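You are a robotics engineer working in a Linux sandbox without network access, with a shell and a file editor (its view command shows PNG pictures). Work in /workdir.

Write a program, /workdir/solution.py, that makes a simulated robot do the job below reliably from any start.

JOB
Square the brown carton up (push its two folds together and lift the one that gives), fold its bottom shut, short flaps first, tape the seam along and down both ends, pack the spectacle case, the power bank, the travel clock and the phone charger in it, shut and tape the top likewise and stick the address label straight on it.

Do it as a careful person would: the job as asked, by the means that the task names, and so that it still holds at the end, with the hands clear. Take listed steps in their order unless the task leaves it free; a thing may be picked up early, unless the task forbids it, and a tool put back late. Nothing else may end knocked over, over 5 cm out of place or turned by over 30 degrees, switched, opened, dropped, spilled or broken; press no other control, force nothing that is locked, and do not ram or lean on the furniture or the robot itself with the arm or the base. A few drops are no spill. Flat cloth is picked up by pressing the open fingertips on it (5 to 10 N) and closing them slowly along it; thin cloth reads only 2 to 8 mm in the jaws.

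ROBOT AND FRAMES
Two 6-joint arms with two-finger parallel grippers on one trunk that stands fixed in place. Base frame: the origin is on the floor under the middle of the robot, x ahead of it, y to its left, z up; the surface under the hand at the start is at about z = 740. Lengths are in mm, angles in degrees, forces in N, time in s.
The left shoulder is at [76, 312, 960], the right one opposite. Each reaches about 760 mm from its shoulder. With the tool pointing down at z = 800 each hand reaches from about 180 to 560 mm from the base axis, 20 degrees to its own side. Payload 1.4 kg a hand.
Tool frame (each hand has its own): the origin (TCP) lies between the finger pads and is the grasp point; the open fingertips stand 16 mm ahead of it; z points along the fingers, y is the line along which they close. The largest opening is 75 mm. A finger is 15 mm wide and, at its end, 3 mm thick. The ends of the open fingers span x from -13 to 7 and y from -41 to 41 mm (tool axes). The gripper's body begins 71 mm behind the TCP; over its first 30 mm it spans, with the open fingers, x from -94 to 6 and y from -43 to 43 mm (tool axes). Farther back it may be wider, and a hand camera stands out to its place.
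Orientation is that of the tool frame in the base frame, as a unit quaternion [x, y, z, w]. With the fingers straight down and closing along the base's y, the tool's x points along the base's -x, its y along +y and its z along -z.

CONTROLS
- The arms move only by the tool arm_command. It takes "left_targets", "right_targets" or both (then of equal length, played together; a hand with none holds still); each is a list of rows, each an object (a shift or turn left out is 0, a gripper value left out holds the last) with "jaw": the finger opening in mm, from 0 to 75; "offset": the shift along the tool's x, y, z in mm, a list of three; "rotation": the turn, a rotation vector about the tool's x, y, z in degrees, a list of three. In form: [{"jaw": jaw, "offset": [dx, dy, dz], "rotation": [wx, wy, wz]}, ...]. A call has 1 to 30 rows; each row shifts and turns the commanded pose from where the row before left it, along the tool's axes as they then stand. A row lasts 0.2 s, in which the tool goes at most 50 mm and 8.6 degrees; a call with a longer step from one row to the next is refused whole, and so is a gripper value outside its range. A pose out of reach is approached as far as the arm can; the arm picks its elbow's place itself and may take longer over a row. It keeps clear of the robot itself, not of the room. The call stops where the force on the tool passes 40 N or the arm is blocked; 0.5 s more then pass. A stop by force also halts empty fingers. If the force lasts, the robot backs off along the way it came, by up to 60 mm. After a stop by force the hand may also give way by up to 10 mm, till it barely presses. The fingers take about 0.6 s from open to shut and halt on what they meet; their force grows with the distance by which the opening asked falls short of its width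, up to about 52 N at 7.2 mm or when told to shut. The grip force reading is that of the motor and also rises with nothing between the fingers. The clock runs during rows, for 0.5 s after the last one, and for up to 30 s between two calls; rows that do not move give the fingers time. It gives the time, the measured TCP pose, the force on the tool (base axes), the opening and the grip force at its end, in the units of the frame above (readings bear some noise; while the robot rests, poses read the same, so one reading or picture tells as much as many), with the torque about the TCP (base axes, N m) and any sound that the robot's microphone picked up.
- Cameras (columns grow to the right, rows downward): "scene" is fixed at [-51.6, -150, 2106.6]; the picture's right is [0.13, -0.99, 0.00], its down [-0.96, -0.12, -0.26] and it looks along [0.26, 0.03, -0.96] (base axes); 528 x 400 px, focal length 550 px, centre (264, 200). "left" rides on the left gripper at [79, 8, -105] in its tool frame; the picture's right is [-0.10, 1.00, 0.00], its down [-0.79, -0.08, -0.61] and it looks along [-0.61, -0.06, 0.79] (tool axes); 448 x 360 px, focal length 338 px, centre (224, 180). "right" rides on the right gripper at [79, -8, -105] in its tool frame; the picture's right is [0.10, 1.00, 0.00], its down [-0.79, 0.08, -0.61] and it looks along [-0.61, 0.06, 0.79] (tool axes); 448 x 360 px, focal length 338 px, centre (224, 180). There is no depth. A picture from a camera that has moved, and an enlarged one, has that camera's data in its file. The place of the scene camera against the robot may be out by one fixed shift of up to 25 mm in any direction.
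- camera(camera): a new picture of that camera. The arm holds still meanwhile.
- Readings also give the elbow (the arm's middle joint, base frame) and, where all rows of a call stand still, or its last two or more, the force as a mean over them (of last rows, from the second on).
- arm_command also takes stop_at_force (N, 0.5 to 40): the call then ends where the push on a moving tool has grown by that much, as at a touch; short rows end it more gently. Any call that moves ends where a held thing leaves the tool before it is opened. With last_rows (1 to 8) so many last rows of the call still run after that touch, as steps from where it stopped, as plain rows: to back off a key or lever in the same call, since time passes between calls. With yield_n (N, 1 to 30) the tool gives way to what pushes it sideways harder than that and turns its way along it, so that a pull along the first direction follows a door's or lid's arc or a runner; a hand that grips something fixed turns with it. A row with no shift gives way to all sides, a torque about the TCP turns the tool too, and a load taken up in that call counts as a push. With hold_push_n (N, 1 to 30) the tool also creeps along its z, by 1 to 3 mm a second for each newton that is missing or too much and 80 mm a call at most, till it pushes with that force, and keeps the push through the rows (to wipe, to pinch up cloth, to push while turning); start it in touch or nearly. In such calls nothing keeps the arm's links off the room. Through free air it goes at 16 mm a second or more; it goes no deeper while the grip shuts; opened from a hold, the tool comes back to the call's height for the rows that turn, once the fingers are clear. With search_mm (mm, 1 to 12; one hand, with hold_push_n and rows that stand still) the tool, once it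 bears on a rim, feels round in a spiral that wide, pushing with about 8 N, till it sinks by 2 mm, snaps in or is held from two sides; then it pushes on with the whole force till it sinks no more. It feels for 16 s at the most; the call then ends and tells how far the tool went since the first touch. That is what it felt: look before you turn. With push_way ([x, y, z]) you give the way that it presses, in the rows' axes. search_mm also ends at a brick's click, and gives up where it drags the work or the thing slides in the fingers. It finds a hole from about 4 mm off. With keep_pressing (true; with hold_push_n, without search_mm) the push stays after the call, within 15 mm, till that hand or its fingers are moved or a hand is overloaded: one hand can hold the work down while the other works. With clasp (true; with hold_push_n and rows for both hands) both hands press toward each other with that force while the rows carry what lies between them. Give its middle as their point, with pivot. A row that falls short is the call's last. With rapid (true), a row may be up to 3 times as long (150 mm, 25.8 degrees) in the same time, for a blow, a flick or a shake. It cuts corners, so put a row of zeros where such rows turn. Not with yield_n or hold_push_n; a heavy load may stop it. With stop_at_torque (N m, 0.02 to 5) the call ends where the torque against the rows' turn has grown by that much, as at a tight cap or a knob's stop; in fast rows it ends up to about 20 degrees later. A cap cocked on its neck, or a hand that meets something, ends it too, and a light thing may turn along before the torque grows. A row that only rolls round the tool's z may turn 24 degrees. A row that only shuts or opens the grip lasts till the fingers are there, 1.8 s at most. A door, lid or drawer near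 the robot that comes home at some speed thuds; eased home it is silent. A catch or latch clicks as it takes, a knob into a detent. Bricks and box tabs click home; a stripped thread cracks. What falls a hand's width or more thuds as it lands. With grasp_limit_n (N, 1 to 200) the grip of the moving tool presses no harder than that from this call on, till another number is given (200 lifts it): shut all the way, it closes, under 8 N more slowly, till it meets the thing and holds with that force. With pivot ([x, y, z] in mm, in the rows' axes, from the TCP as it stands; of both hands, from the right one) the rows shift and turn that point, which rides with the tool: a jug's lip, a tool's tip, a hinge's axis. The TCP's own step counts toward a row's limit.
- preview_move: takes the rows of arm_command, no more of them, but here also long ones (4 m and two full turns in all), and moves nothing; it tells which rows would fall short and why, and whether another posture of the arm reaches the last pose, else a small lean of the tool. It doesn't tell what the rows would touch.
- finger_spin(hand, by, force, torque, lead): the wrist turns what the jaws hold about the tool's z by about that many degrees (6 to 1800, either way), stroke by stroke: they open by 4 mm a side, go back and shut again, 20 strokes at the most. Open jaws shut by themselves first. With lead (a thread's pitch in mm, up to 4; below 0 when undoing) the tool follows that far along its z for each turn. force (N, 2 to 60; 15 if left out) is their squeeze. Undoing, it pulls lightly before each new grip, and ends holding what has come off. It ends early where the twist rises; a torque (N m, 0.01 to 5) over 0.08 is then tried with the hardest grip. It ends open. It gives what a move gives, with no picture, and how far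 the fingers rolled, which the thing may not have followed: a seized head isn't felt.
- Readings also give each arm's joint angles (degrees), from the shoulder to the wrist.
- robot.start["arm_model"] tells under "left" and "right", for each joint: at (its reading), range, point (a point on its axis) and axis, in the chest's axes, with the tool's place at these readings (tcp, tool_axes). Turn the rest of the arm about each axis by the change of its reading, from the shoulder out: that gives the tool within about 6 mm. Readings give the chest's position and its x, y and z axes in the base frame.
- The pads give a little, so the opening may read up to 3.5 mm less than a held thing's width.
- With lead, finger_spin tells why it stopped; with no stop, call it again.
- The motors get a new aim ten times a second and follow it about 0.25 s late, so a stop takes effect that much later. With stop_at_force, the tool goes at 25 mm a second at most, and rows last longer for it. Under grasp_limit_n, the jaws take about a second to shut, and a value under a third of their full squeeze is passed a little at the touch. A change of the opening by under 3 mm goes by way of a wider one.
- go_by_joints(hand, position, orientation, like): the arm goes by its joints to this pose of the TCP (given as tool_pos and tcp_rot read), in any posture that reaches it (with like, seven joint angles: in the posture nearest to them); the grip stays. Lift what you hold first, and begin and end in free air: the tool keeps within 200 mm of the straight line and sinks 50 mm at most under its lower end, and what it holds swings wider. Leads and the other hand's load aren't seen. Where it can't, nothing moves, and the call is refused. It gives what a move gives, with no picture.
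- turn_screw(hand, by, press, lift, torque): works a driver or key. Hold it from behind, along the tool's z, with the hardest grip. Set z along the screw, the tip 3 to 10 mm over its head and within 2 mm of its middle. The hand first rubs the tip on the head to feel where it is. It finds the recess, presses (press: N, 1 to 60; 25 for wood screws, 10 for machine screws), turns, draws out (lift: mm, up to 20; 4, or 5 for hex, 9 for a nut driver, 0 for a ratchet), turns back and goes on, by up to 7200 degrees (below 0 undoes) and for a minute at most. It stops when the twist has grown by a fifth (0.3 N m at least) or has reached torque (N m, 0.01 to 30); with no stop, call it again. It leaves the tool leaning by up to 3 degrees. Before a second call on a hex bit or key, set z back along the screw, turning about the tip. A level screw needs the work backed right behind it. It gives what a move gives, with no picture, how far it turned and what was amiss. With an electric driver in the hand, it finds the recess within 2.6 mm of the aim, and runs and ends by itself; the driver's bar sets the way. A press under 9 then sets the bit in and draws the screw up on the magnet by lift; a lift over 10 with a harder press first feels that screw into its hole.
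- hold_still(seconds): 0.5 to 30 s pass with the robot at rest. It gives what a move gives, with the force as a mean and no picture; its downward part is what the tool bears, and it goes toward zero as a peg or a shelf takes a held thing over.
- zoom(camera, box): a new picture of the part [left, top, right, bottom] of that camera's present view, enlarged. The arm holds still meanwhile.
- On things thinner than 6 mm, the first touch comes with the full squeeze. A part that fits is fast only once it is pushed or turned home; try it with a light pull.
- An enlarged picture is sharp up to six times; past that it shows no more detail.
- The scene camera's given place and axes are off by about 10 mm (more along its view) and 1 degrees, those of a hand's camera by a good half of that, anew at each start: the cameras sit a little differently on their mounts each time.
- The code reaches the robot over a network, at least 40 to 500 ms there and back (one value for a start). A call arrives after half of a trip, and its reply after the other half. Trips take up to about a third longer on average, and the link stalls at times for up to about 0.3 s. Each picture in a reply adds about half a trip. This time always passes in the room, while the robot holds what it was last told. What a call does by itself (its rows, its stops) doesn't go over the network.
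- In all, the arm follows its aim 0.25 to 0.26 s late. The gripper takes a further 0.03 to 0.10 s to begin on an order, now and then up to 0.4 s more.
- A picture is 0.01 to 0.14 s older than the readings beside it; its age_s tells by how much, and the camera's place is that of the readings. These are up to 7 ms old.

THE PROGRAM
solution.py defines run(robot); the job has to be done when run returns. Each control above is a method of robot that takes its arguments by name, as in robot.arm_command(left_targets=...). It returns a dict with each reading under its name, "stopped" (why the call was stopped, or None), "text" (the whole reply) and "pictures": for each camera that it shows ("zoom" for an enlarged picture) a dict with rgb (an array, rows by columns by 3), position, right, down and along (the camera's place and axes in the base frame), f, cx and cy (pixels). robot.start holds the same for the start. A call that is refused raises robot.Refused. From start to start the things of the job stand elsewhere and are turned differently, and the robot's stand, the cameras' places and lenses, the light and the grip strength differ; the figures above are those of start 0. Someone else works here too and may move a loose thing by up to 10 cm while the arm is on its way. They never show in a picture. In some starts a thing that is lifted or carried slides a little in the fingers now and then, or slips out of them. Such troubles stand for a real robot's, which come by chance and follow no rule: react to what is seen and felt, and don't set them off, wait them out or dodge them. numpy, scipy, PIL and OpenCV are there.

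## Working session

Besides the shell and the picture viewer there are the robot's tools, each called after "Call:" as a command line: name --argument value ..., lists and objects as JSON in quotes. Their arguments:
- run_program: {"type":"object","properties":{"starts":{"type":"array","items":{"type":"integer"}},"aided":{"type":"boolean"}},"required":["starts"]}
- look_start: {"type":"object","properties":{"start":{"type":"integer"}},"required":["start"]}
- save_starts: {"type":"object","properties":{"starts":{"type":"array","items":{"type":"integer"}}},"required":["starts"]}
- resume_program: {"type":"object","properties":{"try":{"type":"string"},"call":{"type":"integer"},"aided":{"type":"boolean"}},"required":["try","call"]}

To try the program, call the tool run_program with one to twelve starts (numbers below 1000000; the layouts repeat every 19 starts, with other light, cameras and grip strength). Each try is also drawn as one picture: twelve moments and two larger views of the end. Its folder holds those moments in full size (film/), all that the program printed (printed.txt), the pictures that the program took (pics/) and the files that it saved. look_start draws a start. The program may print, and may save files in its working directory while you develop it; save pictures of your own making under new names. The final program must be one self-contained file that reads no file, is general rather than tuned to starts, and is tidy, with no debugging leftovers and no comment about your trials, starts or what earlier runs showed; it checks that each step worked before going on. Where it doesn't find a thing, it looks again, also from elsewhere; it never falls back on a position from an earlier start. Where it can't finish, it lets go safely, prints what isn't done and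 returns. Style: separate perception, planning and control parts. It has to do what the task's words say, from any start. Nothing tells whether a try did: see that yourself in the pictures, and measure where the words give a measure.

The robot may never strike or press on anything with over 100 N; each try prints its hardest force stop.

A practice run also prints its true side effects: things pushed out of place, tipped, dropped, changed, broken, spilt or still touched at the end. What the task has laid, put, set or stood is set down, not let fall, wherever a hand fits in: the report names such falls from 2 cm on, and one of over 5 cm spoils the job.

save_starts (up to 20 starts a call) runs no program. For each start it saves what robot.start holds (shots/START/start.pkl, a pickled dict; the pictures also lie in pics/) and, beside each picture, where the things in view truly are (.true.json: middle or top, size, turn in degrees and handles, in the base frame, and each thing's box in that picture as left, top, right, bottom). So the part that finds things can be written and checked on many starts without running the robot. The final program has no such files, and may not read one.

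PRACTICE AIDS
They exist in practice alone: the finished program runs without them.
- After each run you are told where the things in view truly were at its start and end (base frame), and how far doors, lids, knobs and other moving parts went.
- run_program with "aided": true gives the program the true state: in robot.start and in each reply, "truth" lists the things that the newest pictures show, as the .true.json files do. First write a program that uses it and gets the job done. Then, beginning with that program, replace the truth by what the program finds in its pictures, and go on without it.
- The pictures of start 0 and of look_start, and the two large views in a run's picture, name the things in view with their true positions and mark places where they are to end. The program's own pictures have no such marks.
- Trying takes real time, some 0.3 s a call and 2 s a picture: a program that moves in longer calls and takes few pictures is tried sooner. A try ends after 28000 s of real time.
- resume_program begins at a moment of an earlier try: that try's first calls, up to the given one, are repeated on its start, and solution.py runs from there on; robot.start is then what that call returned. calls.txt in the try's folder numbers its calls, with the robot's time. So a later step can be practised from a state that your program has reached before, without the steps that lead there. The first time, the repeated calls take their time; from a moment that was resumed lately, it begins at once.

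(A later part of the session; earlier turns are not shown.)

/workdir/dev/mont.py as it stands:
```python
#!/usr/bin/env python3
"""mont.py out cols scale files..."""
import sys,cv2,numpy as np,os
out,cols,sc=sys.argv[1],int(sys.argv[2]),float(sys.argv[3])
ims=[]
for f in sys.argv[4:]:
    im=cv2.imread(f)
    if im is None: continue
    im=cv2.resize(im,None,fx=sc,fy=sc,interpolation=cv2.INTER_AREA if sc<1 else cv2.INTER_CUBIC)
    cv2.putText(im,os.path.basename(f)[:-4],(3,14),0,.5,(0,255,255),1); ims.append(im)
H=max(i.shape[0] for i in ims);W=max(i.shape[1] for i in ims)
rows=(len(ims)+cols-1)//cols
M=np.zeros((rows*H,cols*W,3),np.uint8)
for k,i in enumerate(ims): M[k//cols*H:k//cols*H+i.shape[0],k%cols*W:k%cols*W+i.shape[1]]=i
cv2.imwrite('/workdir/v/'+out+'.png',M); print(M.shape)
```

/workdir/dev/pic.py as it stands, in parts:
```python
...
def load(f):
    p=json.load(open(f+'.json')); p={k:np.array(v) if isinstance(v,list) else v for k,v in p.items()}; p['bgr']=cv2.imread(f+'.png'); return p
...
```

Call:
resume_program --try "035_start9" --call 184 --aided true

```text
start 9: the program ran to its end; ended at 403 s after 22 calls; force stops 0; side effects: lost gun is still touched; picture: runs/036_start9/film.png
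truly, at the start (base frame, mm): spectacle case middle [219.0, 194.0, 757.0], turned 149.0 degrees; brown carton inside top [295.0, -145.0, 818.0], turned -90.0 degrees; power bank middle [363.0, 45.0, 751.0], turned 102.0 degrees; travel clock middle [380.0, 220.0, 753.0], turned 115.0 degrees; phone charger middle [497.0, 243.0, 754.0], turned 21.0 degrees; address label middle [510.0, 120.0, 815.0], turned -90.0 degrees; brown carton left bottom flap middle [255.0, -110.0, 748.0], turned to 0.0 degrees (shut 90.0, open 0.0); brown carton left wall middle [340.0, -110.0, 748.0], turned to 2.0 degrees (shut 90.0, open 0.0); brown carton front bottom flap middle [251.0, -145.0, 742.0], turned to 0.0 degrees (shut 90.0, open 0.0); brown carton left top flap middle [425.0, -110.0, 748.0], turned to 0.0 degrees (shut 90.0, open 0.0); brown carton back wall middle [340.0, -295.0, 751.0], turned to 178.0 degrees (shut 90.0, open 0.0); brown carton back bottom flap middle [251.0, -295.0, 751.0], turned to 0.0 degrees (shut 90.0, open 0.0); brown carton front top flap middle [429.0, -145.0, 742.0], turned to 0.0 degrees (shut 90.0, open 0.0); brown carton back top flap middle [429.0, -295.0, 751.0], turned to 0.0 degrees (shut 90.0, open 0.0); carton leaflet middle [569.0, -210.0, 883.0], turned -90.0 degrees; label feeder middle [536.0, 120.0, 777.0], turned -90.0 degrees
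truly, at the end (base frame, mm): brown carton middle [350.0, -182.0, 866.0], turned -90.0 degrees; spectacle case middle [219.0, 194.0, 757.0], turned 149.0 degrees; brown carton inside top [427.0, -182.0, 911.0], turned -90.0 degrees; power bank middle [362.0, 50.0, 751.0], turned 99.0 degrees; travel clock middle [380.0, 220.0, 753.0], turned 115.0 degrees; phone charger middle [497.0, 243.0, 754.0], turned 21.0 degrees; address label middle [510.0, 120.0, 815.0], turned -90.0 degrees; red tape gun middle [417.0, -473.0, 1169.0], turned -36.0 degrees; label feeder middle [536.0, 120.0, 777.0], turned -90.0 degrees; brown carton right bottom flap middle [426.0, -255.0, 911.0], turned to 92.7 degrees (shut 90.0, open 0.0); brown carton right wall middle [427.0, -293.0, 866.0], turned to 90.7 degrees (shut 90.0, open 0.0); brown carton front bottom flap middle [388.0, -182.0, 917.0], turned to 90.4 degrees (shut 90.0, open 0.0); brown carton back bottom flap middle [466.0, -180.0, 917.0], turned to 90.4 degrees (shut 90.0, open 0.0); brown carton left wall middle [427.0, -69.0, 866.0], turned to 90.7 degrees (shut 90.0, open 0.0)
truly, parts that move: brown carton left bottom flap turns from 90 (shut) to 0 (open) degrees: 0 at the start, 0 to 95.1 on the way, 91.7 at the end; brown carton left wall turns from 90 (shut) to 0 (open) degrees: 2 at the start, 2 to 90.7 on the way, 90.7 at the end; brown carton front bottom flap turns from 90 (shut) to 0 (open) degrees: 0 at the start, 0 to 90.5 on the way, 90.4 at the end; brown carton left top flap turns from 90 (shut) to 0 (open) degrees: 0 at the start, 0 to 0.7 on the way, 0.7 at the end; brown carton back wall turns from 90 (shut) to 0 (open) degrees: 178 at the start, 89.3 to 178 on the way, 89.3 at the end; brown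 carton back bottom flap turns from 90 (shut) to 0 (open) degrees: 0 at the start, 0 to 90.6 on the way, 90.4 at the end; brown carton front top flap turns from 90 (shut) to 0 (open) degrees: 0 at the start, -2.9 to 1.6 on the way, 1.3 at the end; brown carton back top flap turns from 90 (shut) to 0 (open) degrees: 0 at the start, 0 to 1.4 on the way, 1.4 at the end
! [348.4 338.4 990.4]
186 (150, 930, -10, (0, -5)) [ -2 151 929] true [  0 152 930] [ 7 -2  0] F [-2 -2 -1] [350.0, -178.0] heard: rip, rip
187 (200, 930, 10, (0, -5)) [  2 193 929] true [  8 192 930] [-17  -3   0] F [-3 -4 -1] [350.0, -178.0] heard: rip, rip
188 (205, 930, 65, (0, -4)) [ -3 200 930] true [ 16 203 931] [-73  -3   3] F [-3 -8  0] [350.0, -178.0] heard: rip, rip
189 (220, 930, 70, (0, -3)) [ -1 216 931] true [ 19 220 932] [-78  -3   3] F [ -5 -14   0] [350.0, -178.0] heard: rip
190 (234, 927, 70, (0, -1)) [  0 235 920] true [ 18 238 919] [-77  -3   3] F [-3 -8 -4] [350.0, -178.0] 
191 (240, 912, 70, (0, 0)) [  1 240 908] true [ 21 243 908] [-76  -4   3] F [-3 -9 -4] [350.0, -178.0] 
194 (239, 890, 70, (0, 0)) [  0 240 887] true [ 21 242 887] [-76  -4   3] F [ 3  8 -2] [350.0, -178.0] 
195 (239, 860, 70, (0, 0)) [  0 240 857] true [ 21 242 858] [-76  -4   3] F [-2 -1 -2] [350.0, -178.0] 
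197 (239, 858, 60, (0, 0)) [  1 239 853] true [ 18 242 852] [-67  -4   3] F [ 2  9 -6] [350.0, -181.0] 
198 (239, 858, 50, (0, 0)) [  1 238 854] true [ 14 241 852] [-57  -3   2] F [ 3 14 -4] [350.0, -181.0] 
199 (239, 858, 40, (0, 0)) [  1 238 854] true [ 14 240 852] [-47  -3   2] F [ 3 12 -4] [350.0, -181.0] 
200 (239, 858, 30, (0, 0)) [  3 243 853] true [ 11 244 852] [-36  -3   1] F [-1 -2 -6] [350.0, -182.0] 
202 (270, 858, 30, (0, 0)) [  0 273 853] true [ 11 272 851] [-36  -3   2] F [ -4 -12  -7] [350.0, -182.0] 
203 (290, 1000, 0, (0, 0)) [  2 292 995] true [  5 293 992] [-6 -2  1] F [-2  0 -8] [350.0, -182.0] heard: snap
bbf:90.4 bw:89.3 fbf:90.4 lbf:91.7 lw:90.7 rbf:92.7 C350,-182,866 y-90 t90
205 (-150, 1030, 0, (0, 0)) [  -9 -144 1023] true [  -7 -134 1025] [-1 -1  0] F [ -3   3 -10] [350.0, -182.0] 
real 41 calls 206
```

```bash
cd /workdir; dev/mont.py a 5 0.6 $(ls -d runs/* | tail -1)/pics/*zoom.png
```

```text
(240, 1585, 3)
```

View /workdir/v/a.png

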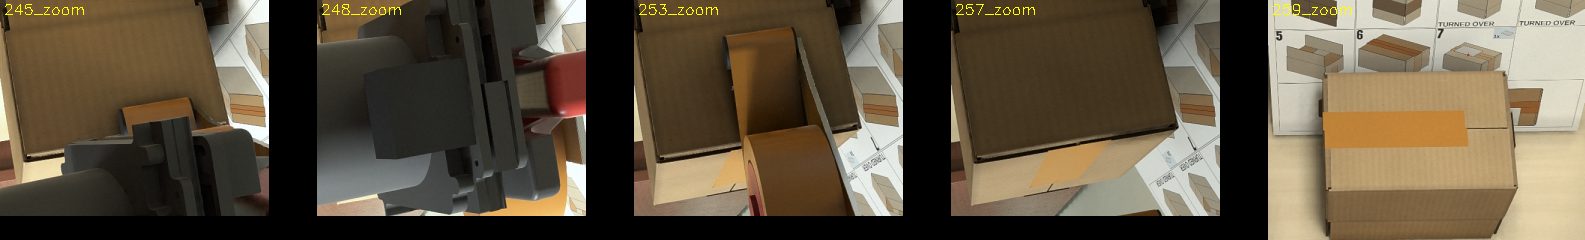

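```bash
cd /workdir; ls; ls dev runs | head -100
```

```text
dev
pics
runs
shots
solution.py
start0
v
dev:
__pycache__
dry.py
gun.py
k0.py
kin.py
lab.py
mont.py
pic.py
show.sh
t.py

runs:
002_start1
003_start9
004_start9
005_start9
006_start9
007_start9
008_start2
009_start9
010_start9
011_start9
012_start9
013_start9
014_start9
015_start9
016_start9
017_start9
018_start9
019_start9
020_start9
021_start9
022_start9
023_start9
024_start9
025_start9
026_start9
027_start9
028_start9
029_start9
030_start9
031_start9
032_start9
033_start9
034_start9
035_start9
036_start9
```

```bash
cd /workdir; cat dev/kin.py dev/lab.py dev/gun.py dev/dry.py dev/show.sh; cat solution.py
```

```text
import numpy as np
from scipy.spatial.transform import Rotation as Rot
SIDE={'left':1,'right':-1}
LIM=np.array([[-148,173],[-88,118],[2,175],[-88,88],[2,178],[-118,118]],float)
def rx(a): a=np.radians(a); c,s=np.cos(a),np.sin(a); return np.array([[1,0,0],[0,c,-s],[0,s,c]])
def ry(a): a=np.radians(a); c,s=np.cos(a),np.sin(a); return np.array([[c,0,s],[0,1,0],[-s,0,c]])
def rz(a): a=np.radians(a); c,s=np.cos(a),np.sin(a); return np.array([[c,-s,0],[s,c,0],[0,0,1]])
R0=np.array([[0,0,1],[0,1,0],[-1,0,0.]])
DOWN=np.diag([-1.,1,-1])
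L2=np.hypot(245,60); A2=np.degrees(np.arctan2(60,245))
def unit(v): v=np.asarray(v,float); return v/np.linalg.norm(v)
def frame(z,x):
    z=unit(z); x=np.asarray(x,float); x=unit(x-z*(x@z)); return np.column_stack([x,np.cross(z,x),z])
def fk(h,q):
    s=SIDE[h]; b=np.array([60,300*s,960.]); R=rz(-s*q[0])
    sh=b+R@[20,0,0]; R=R@ry(q[1]); el=sh+R@[0,0,264]; R=R@ry(q[2]-90); w0=el+R@[245,0,60]
    R=R@ry(q[3]); w=w0+R@[74,0,0]; R=R@rz(s*(q[4]-90))@rx(-s*q[5])@R0
    return w+R@[44,0,166.3],R,(sh,el,w0,w)
def ik(h,p,R):
    s=SIDE[h]; w=np.asarray(p,float)-R@[44,0,166.3]-[60,300*s,960]
    az=np.degrees(np.arctan2(w[1],w[0])); M=rz(-az)@R@R0.T; z=M[:,0]
    b=np.degrees(np.arcsin(np.clip(z[1],-1,1))); a=np.degrees(np.arctan2(-z[2],z[0]))
    if a<-120:a+=360
    N=rz(-b)@ry(-a)@M; roll=np.degrees(np.arctan2(N[2,1],N[1,1]))
    r=np.hypot(w[0],w[1])-20-74*np.cos(np.radians(a)); hh=w[2]+74*np.sin(np.radians(a)); d=np.hypot(r,hh)
    c=(d*d-264**2-L2**2)/(2*264*L2)
    if abs(c)>1: return None
    bend=np.arccos(c); q2=np.degrees(np.arctan2(r,hh)-np.arctan2(L2*np.sin(bend),264+L2*np.cos(bend)))
    q3=np.degrees(bend)+A2
    return np.array([-s*az,q2,q3,a-q2-(q3-90),90+s*b,-s*roll])
def margin(h,p,R):
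    q=ik(h,p,R)
    if q is None: return -99
    return min((q-LIM[:,0]).min(),(LIM[:,1]-q).min(),q[2]-A2-5)
def jac(h,q):
    """6x6: tool twist (m, rad) per rad"""
    p,R,_=fk(h,q); J=np.zeros((6,6))
    for i in range(6):
        d=np.array(q,float); d[i]+=.01; p2,R2,_=fk(h,d)
        J[:3,i]=(p2-p)/1000/np.radians(.01); J[3:,i]=Rot.from_matrix(R2@R.T).as_rotvec()/np.radians(.01)
    return J
KP=np.array([80,80,80,10,10,10.])
def lean(h,p,R,F,at=(0,0,12),M=(0,0,0)):
    """pose to command so that the tool at (p,R) pushes with F at its point `at`"""
    q=ik(h,p,R); F=np.array(F,float); w=np.r_[F,np.cross(R@np.array(at)/1000,F)+M]
    return fk(h,q+np.degrees(jac(h,q).T@w/KP))[:2]
"""experiment helpers (development only)"""
from kin import *
import json,time,pickle,os,cv2
np.set_printoptions(precision=1,suppress=True,linewidth=170)
def A(*v): return np.array(v,float)
def proj(p,X):
    d=np.array(X,float)-p['position']; z=d@p['along']
    return np.stack([p['cx']+p['f']*(d@p['right'])/z, p['cy']+p['f']*(d@p['down'])/z],-1)
def rv(R): return np.degrees(Rot.from_matrix(R).as_rotvec())
def rot(v): return Rot.from_rotvec(np.radians(v)).as_matrix()
class Lab:
    def __init__(s,robot):
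        s.r=robot; s.last=robot.start; s.truth={}; s.t0=time.time(); s.f=open('log.txt','w'); s.hist=[]; s.n=0
        s.cmd={h:s.pose(h) for h in SIDE} if 'left_tool_pos' in s.last else {}
        s.take(robot.start)
    def restore(s,run,call):
        H=pickle.load(open(f'/workdir/runs/{run}/hist.pkl','rb'))
        e=[e for e in H if e['n']==call][-1]; s.cmd=dict(e['cmd']); s.n=call; s.truth=dict(e['truth']); s.last=e['last']
        s.hist=[e for e in H if e['n']<=call]
    def log(s,*a): print(*a,file=s.f,flush=True)
    def take(s,r):
        if 'left_tool_pos' in r: s.last={k:v for k,v in r.items() if k not in('pictures','truth')}
        for t in r.get('truth') or []: s.truth[t['name'].replace('brown carton ','')]=dict(t,n=s.n)
        s.hist.append(dict(n=s.n,cmd=dict(s.cmd),truth=dict(s.truth),last=s.last))
        return r
    def done(s):
        pickle.dump(s.hist,open('hist.pkl','wb')); print('real',round(time.time()-s.t0),'calls',s.n)
    def call(s,name,**kw):
        r=getattr(s.r,name)(**kw); s.n+=1; return s.take(r)
    def pose(s,h): return np.array(s.last[h+'_tool_pos']),Rot.from_quat(s.last[h+'_tcp_rot']).as_matrix()
    def st(s,h):
        p,R=s.pose(h); c,C=s.cmd[h]
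        I=lambda v:','.join('%.0f'%x for x in np.round(v)+0.)
        return f"{h[0]} p{I(p)} e{I(p-c)} r{I(rv(R@C.T))} F{I(s.last[h+'_force'])} w{s.last[h+'_width']:.0f}"
    def extra(s):
        return ' | '.join(l for l in s.last['text'].split('\n') if not l.startswith(('left_','right_','chest','clock','left joints','right joints','stops so far')))
    def ang(s):
        o=[]
        for k,t in s.truth.items():
            if 'now' in t and t['n']==s.n and abs(t['now'])>1: o.append(''.join(w[0] for w in k.split())+':%g'%t['now'])
        t=s.truth.get('brown carton')
        return ' '.join(sorted(o))+(" C%d,%d,%d y%d t%d"%(*t['centre'],t['yaw'],t['tilt']) if t and t['n']==s.n else '')
    def gj(s,h,p,R):
        old=s.cmd[h]; s.cmd[h]=(np.array(p,float),R)
        try: r=s.call('go_by_joints',hand=h,position=list(map(float,p)),orientation=Rot.from_matrix(R).as_quat().tolist())
        except s.r.Refused as e: s.cmd[h]=old; print('gj refused',h,p,ik(h,p,R),e); return None
        s.log(s.n,'gj',s.st(h),s.extra()); return r
    def go(s,left=None,right=None,step=30,turn=7,wait=0,**kw):
        """left/right: list of (p,R[,jaw]) way points, played together"""
        W={h:(w if isinstance(w,list) else [w]) for h,w in(('left',left),('right',right)) if w is not None}
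        rows={h:[] for h in W}; poses={h:[] for h in W}; cur=dict(s.cmd); worst={h:99 for h in W}
        for k in range(len(next(iter(W.values())))):
            n=1
            for h in W: n=max(n,int(np.ceil(max(np.linalg.norm(W[h][k][0]-cur[h][0])/step,np.linalg.norm(rv(cur[h][1].T@W[h][k][1]))/turn))))
            for h in W:
                p0,R0_=cur[h]; w=W[h][k]; d=rv(R0_.T@w[1]); pp,RR=p0,R0_
                for i in range(1,n+1):
                    p=p0+(np.array(w[0],float)-p0)*i/n; R=R0_@rot(d*i/n)
                    row={'offset':(RR.T@(p-pp)).tolist(),'rotation':(d/n).tolist()}
                    if len(w)>2: row['jaw']=w[2]
                    rows[h].append(row); poses[h].append((p,R)); pp,RR=p,R
                    m=margin(h,p,R)
                    if m<min(0,worst[h]): worst[h]=m; bad=(h,p,ik(h,p,R))
                cur[h]=(pp,RR)
        if min(worst.values())<0: print('UNREACH',s.n+1,bad)
        for h in W: rows[h]+=[{'offset':[0,0,0]}]*wait; poses[h]+=[poses[h][-1]]*wait
        N=len(rows[h])
        for a in range(0,N,30):
            for h in W: s.cmd[h]=poses[h][min(N,a+30)-1]
            r=s.call('arm_command',**{h+'_targets':rows[h][a:a+30] for h in W},**kw)
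            s.log(s.n,' ; '.join(s.st(h) for h in W),s.ang(),s.extra())
            if r['stopped']:
                print(s.n,'STOP',r['stopped'])
                for h in W: s.cmd[h]=s.pose(h)
                s.hist[-1]['cmd']=dict(s.cmd)
                break
        return r
    def mv(s,h,p=None,R=None,jaw=None,d=None,**kw):
        p=s.cmd[h][0] if p is None else np.array(p,float); R=s.cmd[h][1] if R is None else R
        if d is not None: p=p+d
        return s.go(**{h:(p,R) if jaw is None else (p,R,jaw)},**kw)
    def jm(s,h,p,R,jaw=None,**kw):
        a=ik(h,*s.cmd[h]); b=ik(h,p,R); n=int(np.abs(b-a).max()/5)+1
        return s.go(**{h:[fk(h,a+(b-a)*i/n)[:2]+(() if jaw is None else (jaw,)) for i in range(1,n+1)]},step=45,turn=8,**kw)
    def jaw(s,h,w,**kw):
        r=s.call('arm_command',**{h+'_targets':[{'jaw':w}]},**kw); s.log(s.n,'jaw',s.st(h),s.last[h+'_grip_force'],s.ang(),s.extra()); return r
    def cam(s,c): return s.call('camera',camera=c)['pictures'][c]
    def zoomat(s,X,rad,scene=None):
        p=scene or s.scene; u=proj(p,X); k=rad*p['f']/np.linalg.norm(np.array(X)-p['position'])
        b=[max(0,u[0]-k*1.32),max(0,u[1]-k),min(528,u[0]+k*1.32),min(400,u[1]+k)]
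        return s.call('zoom',camera='scene',box=[int(v) for v in b])['pictures']['zoom']
def lab(start,resume=None):
    def deco(fn):
        def run(robot):
            L=Lab(robot); L.scene=pickle.load(open(f'/workdir/shots/{start}/start.pkl','rb'))['pictures']['scene']
            if resume: L.restore(*resume)
            try: fn(L)
            finally: L.done()
        return run
    return deco
from lab import *
G0=np.array([[0,0,-1],[0,-1,0],[-1,0,0.]]).T
class Gun:
    def __init__(s,tau=0,gx=-190,gz=-10):
        t=np.radians(tau); s.R=rz(2.2)@frame([np.sin(t),0,-np.cos(t)],[1,0,0]); s.p=A(gx,32+(gx+165)*.038,gz)
        s.com=s.R.T@(A(-125,48,0)-s.p); s.roller=s.R.T@(-s.p)
    def tool(s,o,G): return np.array(o,float)+G@s.p,G@s.R
    def work(s,psi,phi): return rz(psi)@rx(-phi)@G0
    def of(s,p,R): G=R@s.R.T; return p-G@s.p,G
    def cmd(s,o,G,F=(0,0,0),W=3.7):
        p,R=s.tool(o,G); M=np.cross(R@(s.com-s.roller)/1000,[0,0,W])
        return lean('right',p,R,A(*F)+[0,0,W],at=s.roller,M=M)
def look(h,X,d,dist,x=None):
    """tool pose whose camera looks at X along d"""
    s=SIDE[h]; al=unit([-.61,-.06*s,.79]); C=frame(al,[1,0,0])
    Rs=[frame(d,x)@C.T] if x is not None else [frame(d,[1,.3,.1])@rz(a)@C.T for a in range(0,360,10)]
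    return max([(np.array(X,float)-unit(d)*dist-R@[79,8*s,-105],R) for R in Rs],key=lambda c:margin(h,*c))
def trueroller(L,g):
    t=L.truth['red tape gun']; o,G=g.of(*L.pose('right')); c=A(*t['centre']); d=unit(A(*t['handles'][0])-c); m=unit(G@[-93.3,-16.8,0])
    G2=Rot.align_vectors([d],[m])[0].as_matrix()@G
    return c+G2@[141.5,-51,0],G2
BAND=A(.3,.83,.48,.35,.42,.42)
class Taper:
    def __init__(s,L,W,psi):
        s.L=L; s.W=A(W[0],W[1],0); s.psi=psi; s.g=g=Gun(15,-198,2); g.p[1]-=14; g.roller=g.R.T@-g.p; s.off=np.zeros(6); s.q=None; s.x=0
    def go(s,y,z,phi,F=(0,0),q=0,step=8,**k):
        L,g=s.L,s.g; o=s.W+rz(s.psi)@[s.x,y,z]; G=g.work(s.psi,phi)
        q0=ik('right',*g.tool(o,G))
        if s.q is not None: s.off=np.clip(s.off+2*(q0-s.q),-BAND,BAND)
        s.q=q0; c=fk('right',ik('right',*g.cmd(o,G,rz(s.psi)@[0,*F]))+s.off)[:2]
        L.go(right=c,step=step,turn=4,**k); o,G=trueroller(L,g); loc=lambda o:(rz(-s.psi)@(o-s.W)).round().astype(int)
        if not q or L.extra(): print(L.n,(y,z,phi,F),loc(g.of(*L.pose('right'))[0]),'true',loc(o),rv(G@g.work(s.psi,0).T).round().astype(int),'F',A(*L.last['right_force']).round().astype(int),L.truth['brown carton']['centre'][:2],L.extra())
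#!/usr/bin/env python3
"""runs solution.py (a lab experiment) against a robot that just follows its commands"""
import sys,os,pickle,runpy,re; sys.path.insert(0,'/workdir/dev'); os.makedirs('/tmp/dry',exist_ok=True); os.chdir('/tmp/dry')
import lab; from lab import *
class Fake:
    Refused=KeyError
    def __init__(s): s.start=pickle.load(open('/workdir/shots/%s/start.pkl'%re.search(r'@lab\((\d+)',open('/workdir/solution.py').read())[1],'rb'))
def call(s,name,**kw):
    r=dict(s.last,stopped=None,text='',pictures=dict(s.r.start['pictures'],zoom=s.scene)); s.n+=1
    for h in SIDE: r[h+'_tool_pos']=s.cmd[h][0]; r[h+'_tcp_rot']=Rot.from_matrix(s.cmd[h][1]).as_quat()
    return s.take(r)
Lab.call=call
import builtins; P=print
builtins.print=lambda *a,**k:P(*a,**k) if (a and str(a[0]).startswith(('UNREACH','real','!'))) or k else None
runpy.run_path('/workdir/solution.py')['run'](Fake())
#!/bin/bash
# show.sh cols scale [log tail]
cd /workdir; R=$(ls -d runs/* | tail -1); tail -n ${3:-100} $R/log.txt; dev/mont.py a ${1:-3} ${2:-0.8} $(ls $R/pics/*.png | grep -v /000_)
import sys; sys.path.insert(0,'/workdir/dev')
from gun import *
@lab(9,('035_start9',184))
def run(L):
    T=Taper(L,(427,-291),0); go=T.go
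    L.jm('left',*look('left',(430,-70,890),(.2,-1,-.25),560)); print('!',L.cmd['left'][0])
    def z():
        p=L.cam('left') if not hasattr(L,'lp') else L.lp; L.lp=p; u=proj(p,(427,-60,900)); L.call('zoom',camera='left',box=[int(v) for v in(u[0]-62,u[1]-50,u[0]+62,u[1]+50)])
    go(150,930,-10,(0,-5));go(200,930,10,(0,-5)); go(205,930,65,(0,-4)); go(220,930,70,(0,-3))
    go(234,927,70,(0,-1)); go(240,912,70); z(); go(239,890,70); go(239,860,70); z()
    for phi in(60,50,40,30): go(239,858,phi)
    z(); go(270,858,30); go(290,1000,0); z(); print(L.ang())
    go(-150,1030,0,step=25);L.zoomat((427,-180,900),150)
```

View /workdir/start0/pics/000_scene.png

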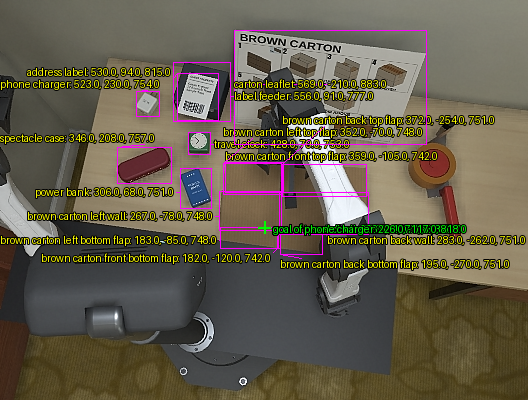

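```bash
cd /workdir; ls shots/9 shots/9/pics; python3 -c "
import json
d=json.load(open('shots/9/pics/000_scene.true.json'))
for t in (d if isinstance(d,list) else d.get('things',d)): print(t)
"; ls runs/036_start9; cat runs/036_start9/printed.txt | tail -20
```

```text
shots/9:
pics
start.pkl

shots/9/pics:
000_left.json
000_left.png
000_left.true.json
000_right.json
000_right.png
000_right.true.json
000_scene.json
000_scene.png
000_scene.true.json
{'name': 'spectacle case', 'centre': [219.0, 194.0, 757.0], 'size': [52.0, 135.0, 34.0], 'yaw': 149.0, 'tilt': 0, 'foot_top_z': [740.0, 774.0], 'box': [125, 237, 157, 248]}
{'name': 'brown carton inside', 'top': [295.0, -145.0, 818.0], 'size': [208.0, 138.0], 'yaw': -90.0}
{'name': 'power bank', 'centre': [363.0, 45.0, 751.0], 'size': [52.0, 92.0, 23.0], 'yaw': 102.0, 'tilt': 0, 'foot_top_z': [740.0, 763.0], 'box': [201, 182, 229, 221]}
{'name': 'travel clock', 'centre': [380.0, 220.0, 753.0], 'size': [54.0, 54.0, 26.0], 'yaw': 115.0, 'tilt': 0, 'foot_top_z': [740.0, 766.0], 'box': [131, 182, 159, 210]}
{'name': 'phone charger', 'centre': [497.0, 243.0, 754.0], 'size': [42.0, 64.0, 28.0], 'yaw': 21.0, 'tilt': 0, 'foot_top_z': [740.0, 768.0], 'box': [125, 141, 153, 163]}
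{'name': 'address label', 'centre': [510.0, 120.0, 815.0], 'size': [76.0, 114.0, 0.0], 'yaw': -90.0, 'tilt': 0, 'foot_top_z': [814.0, 816.0], 'box': [167, 116, 199, 159]}
{'name': 'brown carton left bottom flap', 'centre': [255.0, -110.0, 748.0], 'handles': [[225.0, -134.0, 749.0]], 'moves': 'turns', 'axis': [0.0, -1.0, 0.03], 'pivot': [293.0, -110.0, 748.0], 'now': 0.0, 'shut_open': [90.0, 0.0], 'box': [249, 226, 309, 257]}
{'name': 'brown carton left wall', 'centre': [340.0, -110.0, 748.0], 'moves': 'turns', 'axis': [-1.0, 0.0, 0.0], 'pivot': [340.0, -185.0, 749.0], 'now': 2.0, 'shut_open': [90.0, 0.0], 'box': [246, 190, 308, 229]}
{'name': 'brown carton front bottom flap', 'centre': [251.0, -145.0, 742.0], 'handles': [[221.0, -109.0, 742.0]], 'moves': 'turns', 'axis': [0.0, 1.0, 0.0], 'pivot': [289.0, -145.0, 742.0], 'now': 0.0, 'shut_open': [90.0, 0.0], 'box': [291, 229, 337, 259]}
{'name': 'brown carton left top flap', 'centre': [425.0, -110.0, 748.0], 'handles': [[455.0, -110.0, 748.0]], 'moves': 'turns', 'axis': [0.0, 1.0, -0.03], 'pivot': [387.0, -110.0, 748.0], 'now': 0.0, 'shut_open': [90.0, 0.0], 'box': [248, 163, 305, 192]}
{'name': 'brown carton back wall', 'centre': [340.0, -295.0, 751.0], 'moves': 'turns', 'axis': [-1.0, 0.0, 0.0], 'pivot': [340.0, -405.0, 749.0], 'now': 178.0, 'shut_open': [90.0, 0.0], 'box': [306, 188, 397, 228]}
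{'name': 'brown carton back bottom flap', 'centre': [251.0, -295.0, 751.0], 'handles': [[221.0, -331.0, 751.0]], 'moves': 'turns', 'axis': [0.0, -1.0, 0.0], 'pivot': [289.0, -295.0, 751.0], 'now': 0.0, 'shut_open': [90.0, 0.0], 'box': [310, 227, 365, 258]}
{'name': 'brown carton front top flap', 'centre': [429.0, -145.0, 742.0], 'handles': [[459.0, -145.0, 742.0]], 'moves': 'turns', 'axis': [0.0, -1.0, 0.0], 'pivot': [391.0, -145.0, 742.0], 'now': 0.0, 'shut_open': [90.0, 0.0]}
{'name': 'brown carton back top flap', 'centre': [429.0, -295.0, 751.0], 'handles': [[458.0, -295.0, 751.0]], 'moves': 'turns', 'axis': [0.0, 1.0, 0.0], 'pivot': [391.0, -295.0, 751.0], 'now': 0.0, 'shut_open': [90.0, 0.0], 'box': [307, 160, 391, 189]}
{'name': 'carton leaflet', 'centre': [569.0, -210.0, 883.0], 'size': [420.0, 145.0, 287.0], 'yaw': -90.0, 'tilt': 0, 'foot_top_z': [740.0, 1027.0], 'box': [227, 52, 419, 154]}
{'name': 'label feeder', 'centre': [536.0, 120.0, 777.0], 'size': [120.0, 118.0, 75.0], 'yaw': -90.0, 'tilt': 0, 'foot_top_z': [740.0, 815.0], 'box': [159, 107, 210, 159]}
calls.txt
film
film.png
hist.pkl
log.txt
pics
printed.txt
solution.py
! [348.4 338.4 990.4]
186 (150, 930, -10, (0, -5)) [ -2 151 929] true [  0 152 930] [ 7 -2  0] F [-2 -2 -1] [350.0, -178.0] heard: rip, rip
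187 (200, 930, 10, (0, -5)) [  2 193 929] true [  8 192 930] [-17  -3   0] F [-3 -4 -1] [350.0, -178.0] heard: rip, rip
188 (205, 930, 65, (0, -4)) [ -3 200 930] true [ 16 203 931] [-73  -3   3] F [-3 -8  0] [350.0, -178.0] heard: rip, rip
189 (220, 930, 70, (0, -3)) [ -1 216 931] true [ 19 220 932] [-78  -3   3] F [ -5 -14   0] [350.0, -178.0] heard: rip
190 (234, 927, 70, (0, -1)) [  0 235 920] true [ 18 238 919] [-77  -3   3] F [-3 -8 -4] [350.0, -178.0] 
191 (240, 912, 70, (0, 0)) [  1 240 908] true [ 21 243 908] [-76  -4   3] F [-3 -9 -4] [350.0, -178.0] 
194 (239, 890, 70, (0, 0)) [  0 240 887] true [ 21 242 887] [-76  -4   3] F [ 3  8 -2] [350.0, -178.0] 
195 (239, 860, 70, (0, 0)) [  0 240 857] true [ 21 242 858] [-76  -4   3] F [-2 -1 -2] [350.0, -178.0] 
197 (239, 858, 60, (0, 0)) [  1 239 853] true [ 18 242 852] [-67  -4   3] F [ 2  9 -6] [350.0, -181.0] 
198 (239, 858, 50, (0, 0)) [  1 238 854] true [ 14 241 852] [-57  -3   2] F [ 3 14 -4] [350.0, -181.0] 
199 (239, 858, 40, (0, 0)) [  1 238 854] true [ 14 240 852] [-47  -3   2] F [ 3 12 -4] [350.0, -181.0] 
200 (239, 858, 30, (0, 0)) [  3 243 853] true [ 11 244 852] [-36  -3   1] F [-1 -2 -6] [350.0, -182.0] 
202 (270, 858, 30, (0, 0)) [  0 273 853] true [ 11 272 851] [-36  -3   2] F [ -4 -12  -7] [350.0, -182.0] 
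203 (290, 1000, 0, (0, 0)) [  2 292 995] true [  5 293 992] [-6 -2  1] F [-2  0 -8] [350.0, -182.0] heard: snap
bbf:90.4 bw:89.3 fbf:90.4 lbf:91.7 lw:90.7 rbf:92.7 C350,-182,866 y-90 t90
205 (-150, 1030, 0, (0, 0)) [  -9 -144 1023] true [  -7 -134 1025] [-1 -1  0] F [ -3   3 -10] [350.0, -182.0] 
real 41 calls 206
```

View /workdir/runs/036_start9/film.png

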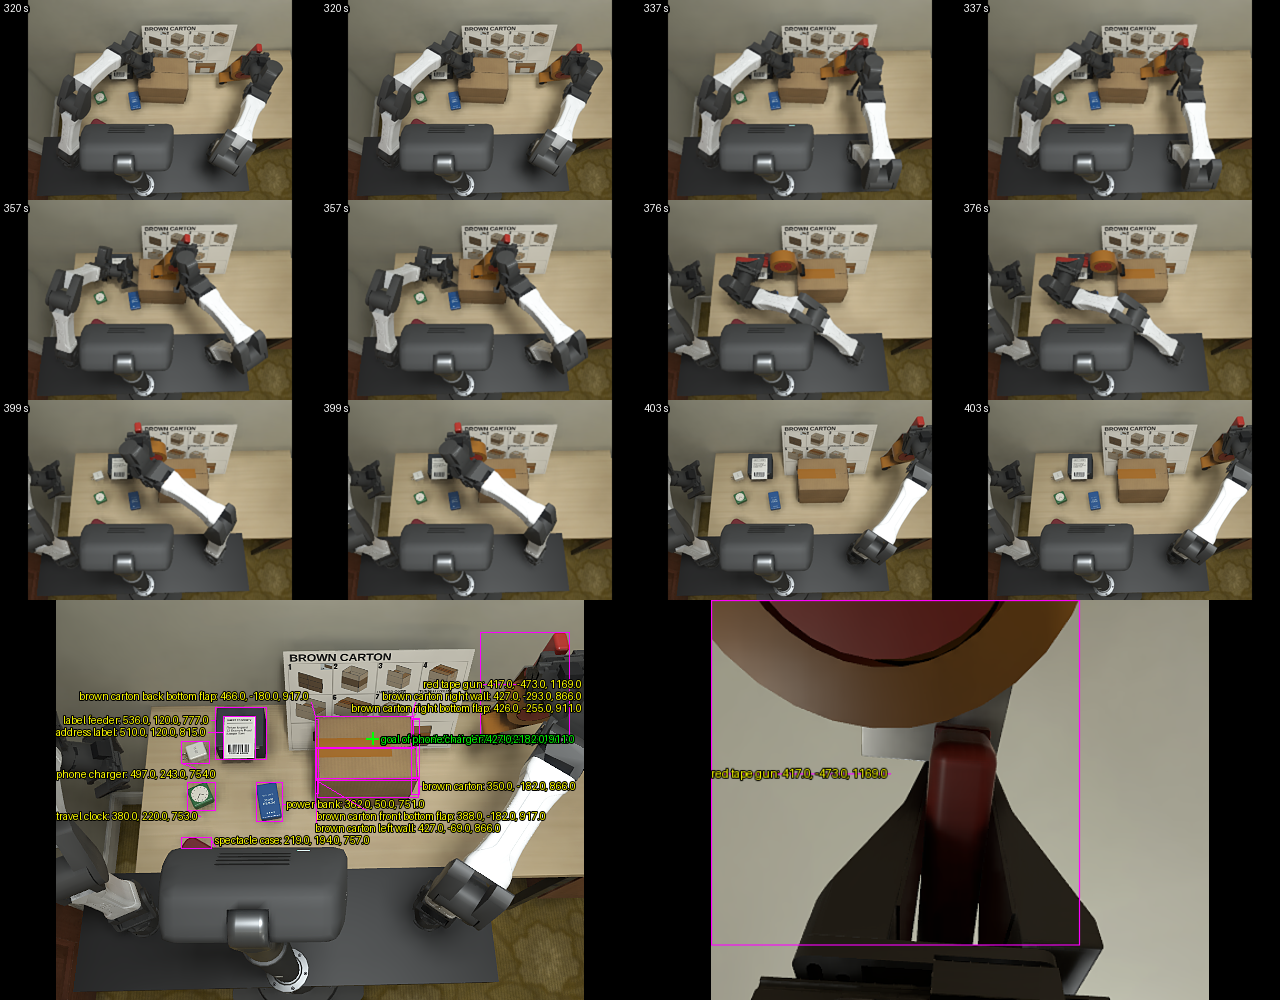

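```bash
cd /workdir; ls v; ls runs/002_start1/pics runs/003_start9/pics runs/004_start9/pics runs/019_start9/pics runs/020_start9/pics; cat dev/mont.py dev/pic.py
```

```text
a.png
b.png
m1.png
m2.png
runs/002_start1/pics:
000_left.json
000_left.png
000_right.json
000_right.png
000_scene.json
000_scene.png

runs/003_start9/pics:
000_left.json
000_left.png
000_right.json
000_right.png
000_scene.json
000_scene.png

runs/004_start9/pics:
000_left.json
000_left.png
000_right.json
000_right.png
000_scene.json
000_scene.png
002_scene.json
002_scene.png

runs/019_start9/pics:
000_left.json
000_left.png
000_right.json
000_right.png
000_scene.json
000_scene.png
008_scene.json
008_scene.png
009_right.json
009_right.png
010_zoom.json
010_zoom.png

runs/020_start9/pics:
012_zoom.json
012_zoom.png
019_zoom.json
019_zoom.png
028_zoom.json
028_zoom.png
033_zoom.json
033_zoom.png
#!/usr/bin/env python3
"""mont.py out cols scale files..."""
import sys,cv2,numpy as np,os
out,cols,sc=sys.argv[1],int(sys.argv[2]),float(sys.argv[3])
ims=[]
for f in sys.argv[4:]:
    im=cv2.imread(f)
    if im is None: continue
    im=cv2.resize(im,None,fx=sc,fy=sc,interpolation=cv2.INTER_AREA if sc<1 else cv2.INTER_CUBIC)
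    cv2.putText(im,os.path.basename(f)[:-4],(3,14),0,.5,(0,255,255),1); ims.append(im)
H=max(i.shape[0] for i in ims);W=max(i.shape[1] for i in ims)
rows=(len(ims)+cols-1)//cols
M=np.zeros((rows*H,cols*W,3),np.uint8)
for k,i in enumerate(ims): M[k//cols*H:k//cols*H+i.shape[0],k%cols*W:k%cols*W+i.shape[1]]=i
cv2.imwrite('/workdir/v/'+out+'.png',M); print(M.shape)
from lab import *
def load(f):
    p=json.load(open(f+'.json')); p={k:np.array(v) if isinstance(v,list) else v for k,v in p.items()}; p['bgr']=cv2.imread(f+'.png'); return p
def ortho(p,c,z,yaw,w,h,s):
    u,v=np.meshgrid(np.arange(w*s)/s-w/2,np.arange(h*s)/s-h/2)
    X=np.stack([u,-v,0*u],-1)@rz(yaw).T+[c[0],c[1],z]; q=proj(p,X).astype(np.float32)
    im=cv2.remap(p['bgr'],q[...,0],q[...,1],cv2.INTER_CUBIC)
    for x in range(-160,161,20):
        for y in range(-80,81,20): cv2.circle(im,(int((x+w/2)*s),int((h/2-y)*s)),2 if x%100 or y else 4,(255,255,0),-1)
    return im
if __name__=='__main__':
  p=load('../runs/005_start9/pics/007_zoom')
  cv2.imwrite('../v/a.png',np.vstack([ortho(p,(378,-543),z,5,380,170,3) for z in (796,742)]))
```

```bash
cd /workdir/dev; python3 pic.py; ls ../runs/005_start9/pics ../runs/006_start9/pics ../runs/007_start9/pics ../runs/008_start2/pics; cp ../v/a.png ../v/b.png; ./mont.py a 2 1.3 ../runs/005_start9/pics/*zoom.png
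```

```text
../runs/005_start9/pics:
000_left.json
000_left.png
000_right.json
000_right.png
000_scene.json
000_scene.png
002_scene.json
002_scene.png
003_zoom.json
003_zoom.png
004_zoom.json
004_zoom.png
005_zoom.json
005_zoom.png
006_zoom.json
006_zoom.png
007_zoom.json
007_zoom.png
008_zoom.json
008_zoom.png
009_zoom.json
009_zoom.png
025_right.json
025_right.png
027_right.json
027_right.png
029_right.json
029_right.png
032_right.json
032_right.png
034_right.json
034_right.png

../runs/006_start9/pics:
000_left.json
000_left.png
000_right.json
000_right.png
000_scene.json
000_scene.png
001_zoom.json
001_zoom.png
003_right.json
003_right.png
007_right.json
007_right.png
009_right.json
009_right.png
010_zoom.json
010_zoom.png
015_left.json
015_left.png
016_scene.json
016_scene.png
017_zoom.json
017_zoom.png
019_zoom.json
019_zoom.png
020_left.json
020_left.png
022_zoom.json
022_zoom.png
024_left.json
024_left.png

../runs/007_start9/pics:
000_left.json
000_left.png
000_right.json
000_right.png
000_scene.json
000_scene.png
002_zoom.json
002_zoom.png
004_zoom.json
004_zoom.png
006_zoom.json
006_zoom.png
013_left.json
013_left.png
014_right.json
014_right.png
016_zoom.json
016_zoom.png
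018_zoom.json
018_zoom.png
021_zoom.json
021_zoom.png
023_zoom.json
023_zoom.png
026_zoom.json
026_zoom.png
028_zoom.json
028_zoom.png

../runs/008_start2/pics:
000_left.json
000_left.png
000_right.json
000_right.png
000_scene.json
000_scene.png
003_zoom.json
003_zoom.png
009_right.json
009_right.png
012_right.json
012_right.png
015_scene.json
015_scene.png
020_scene.json
020_scene.png
025_scene.json
025_scene.png
(2080, 1372, 3)
```

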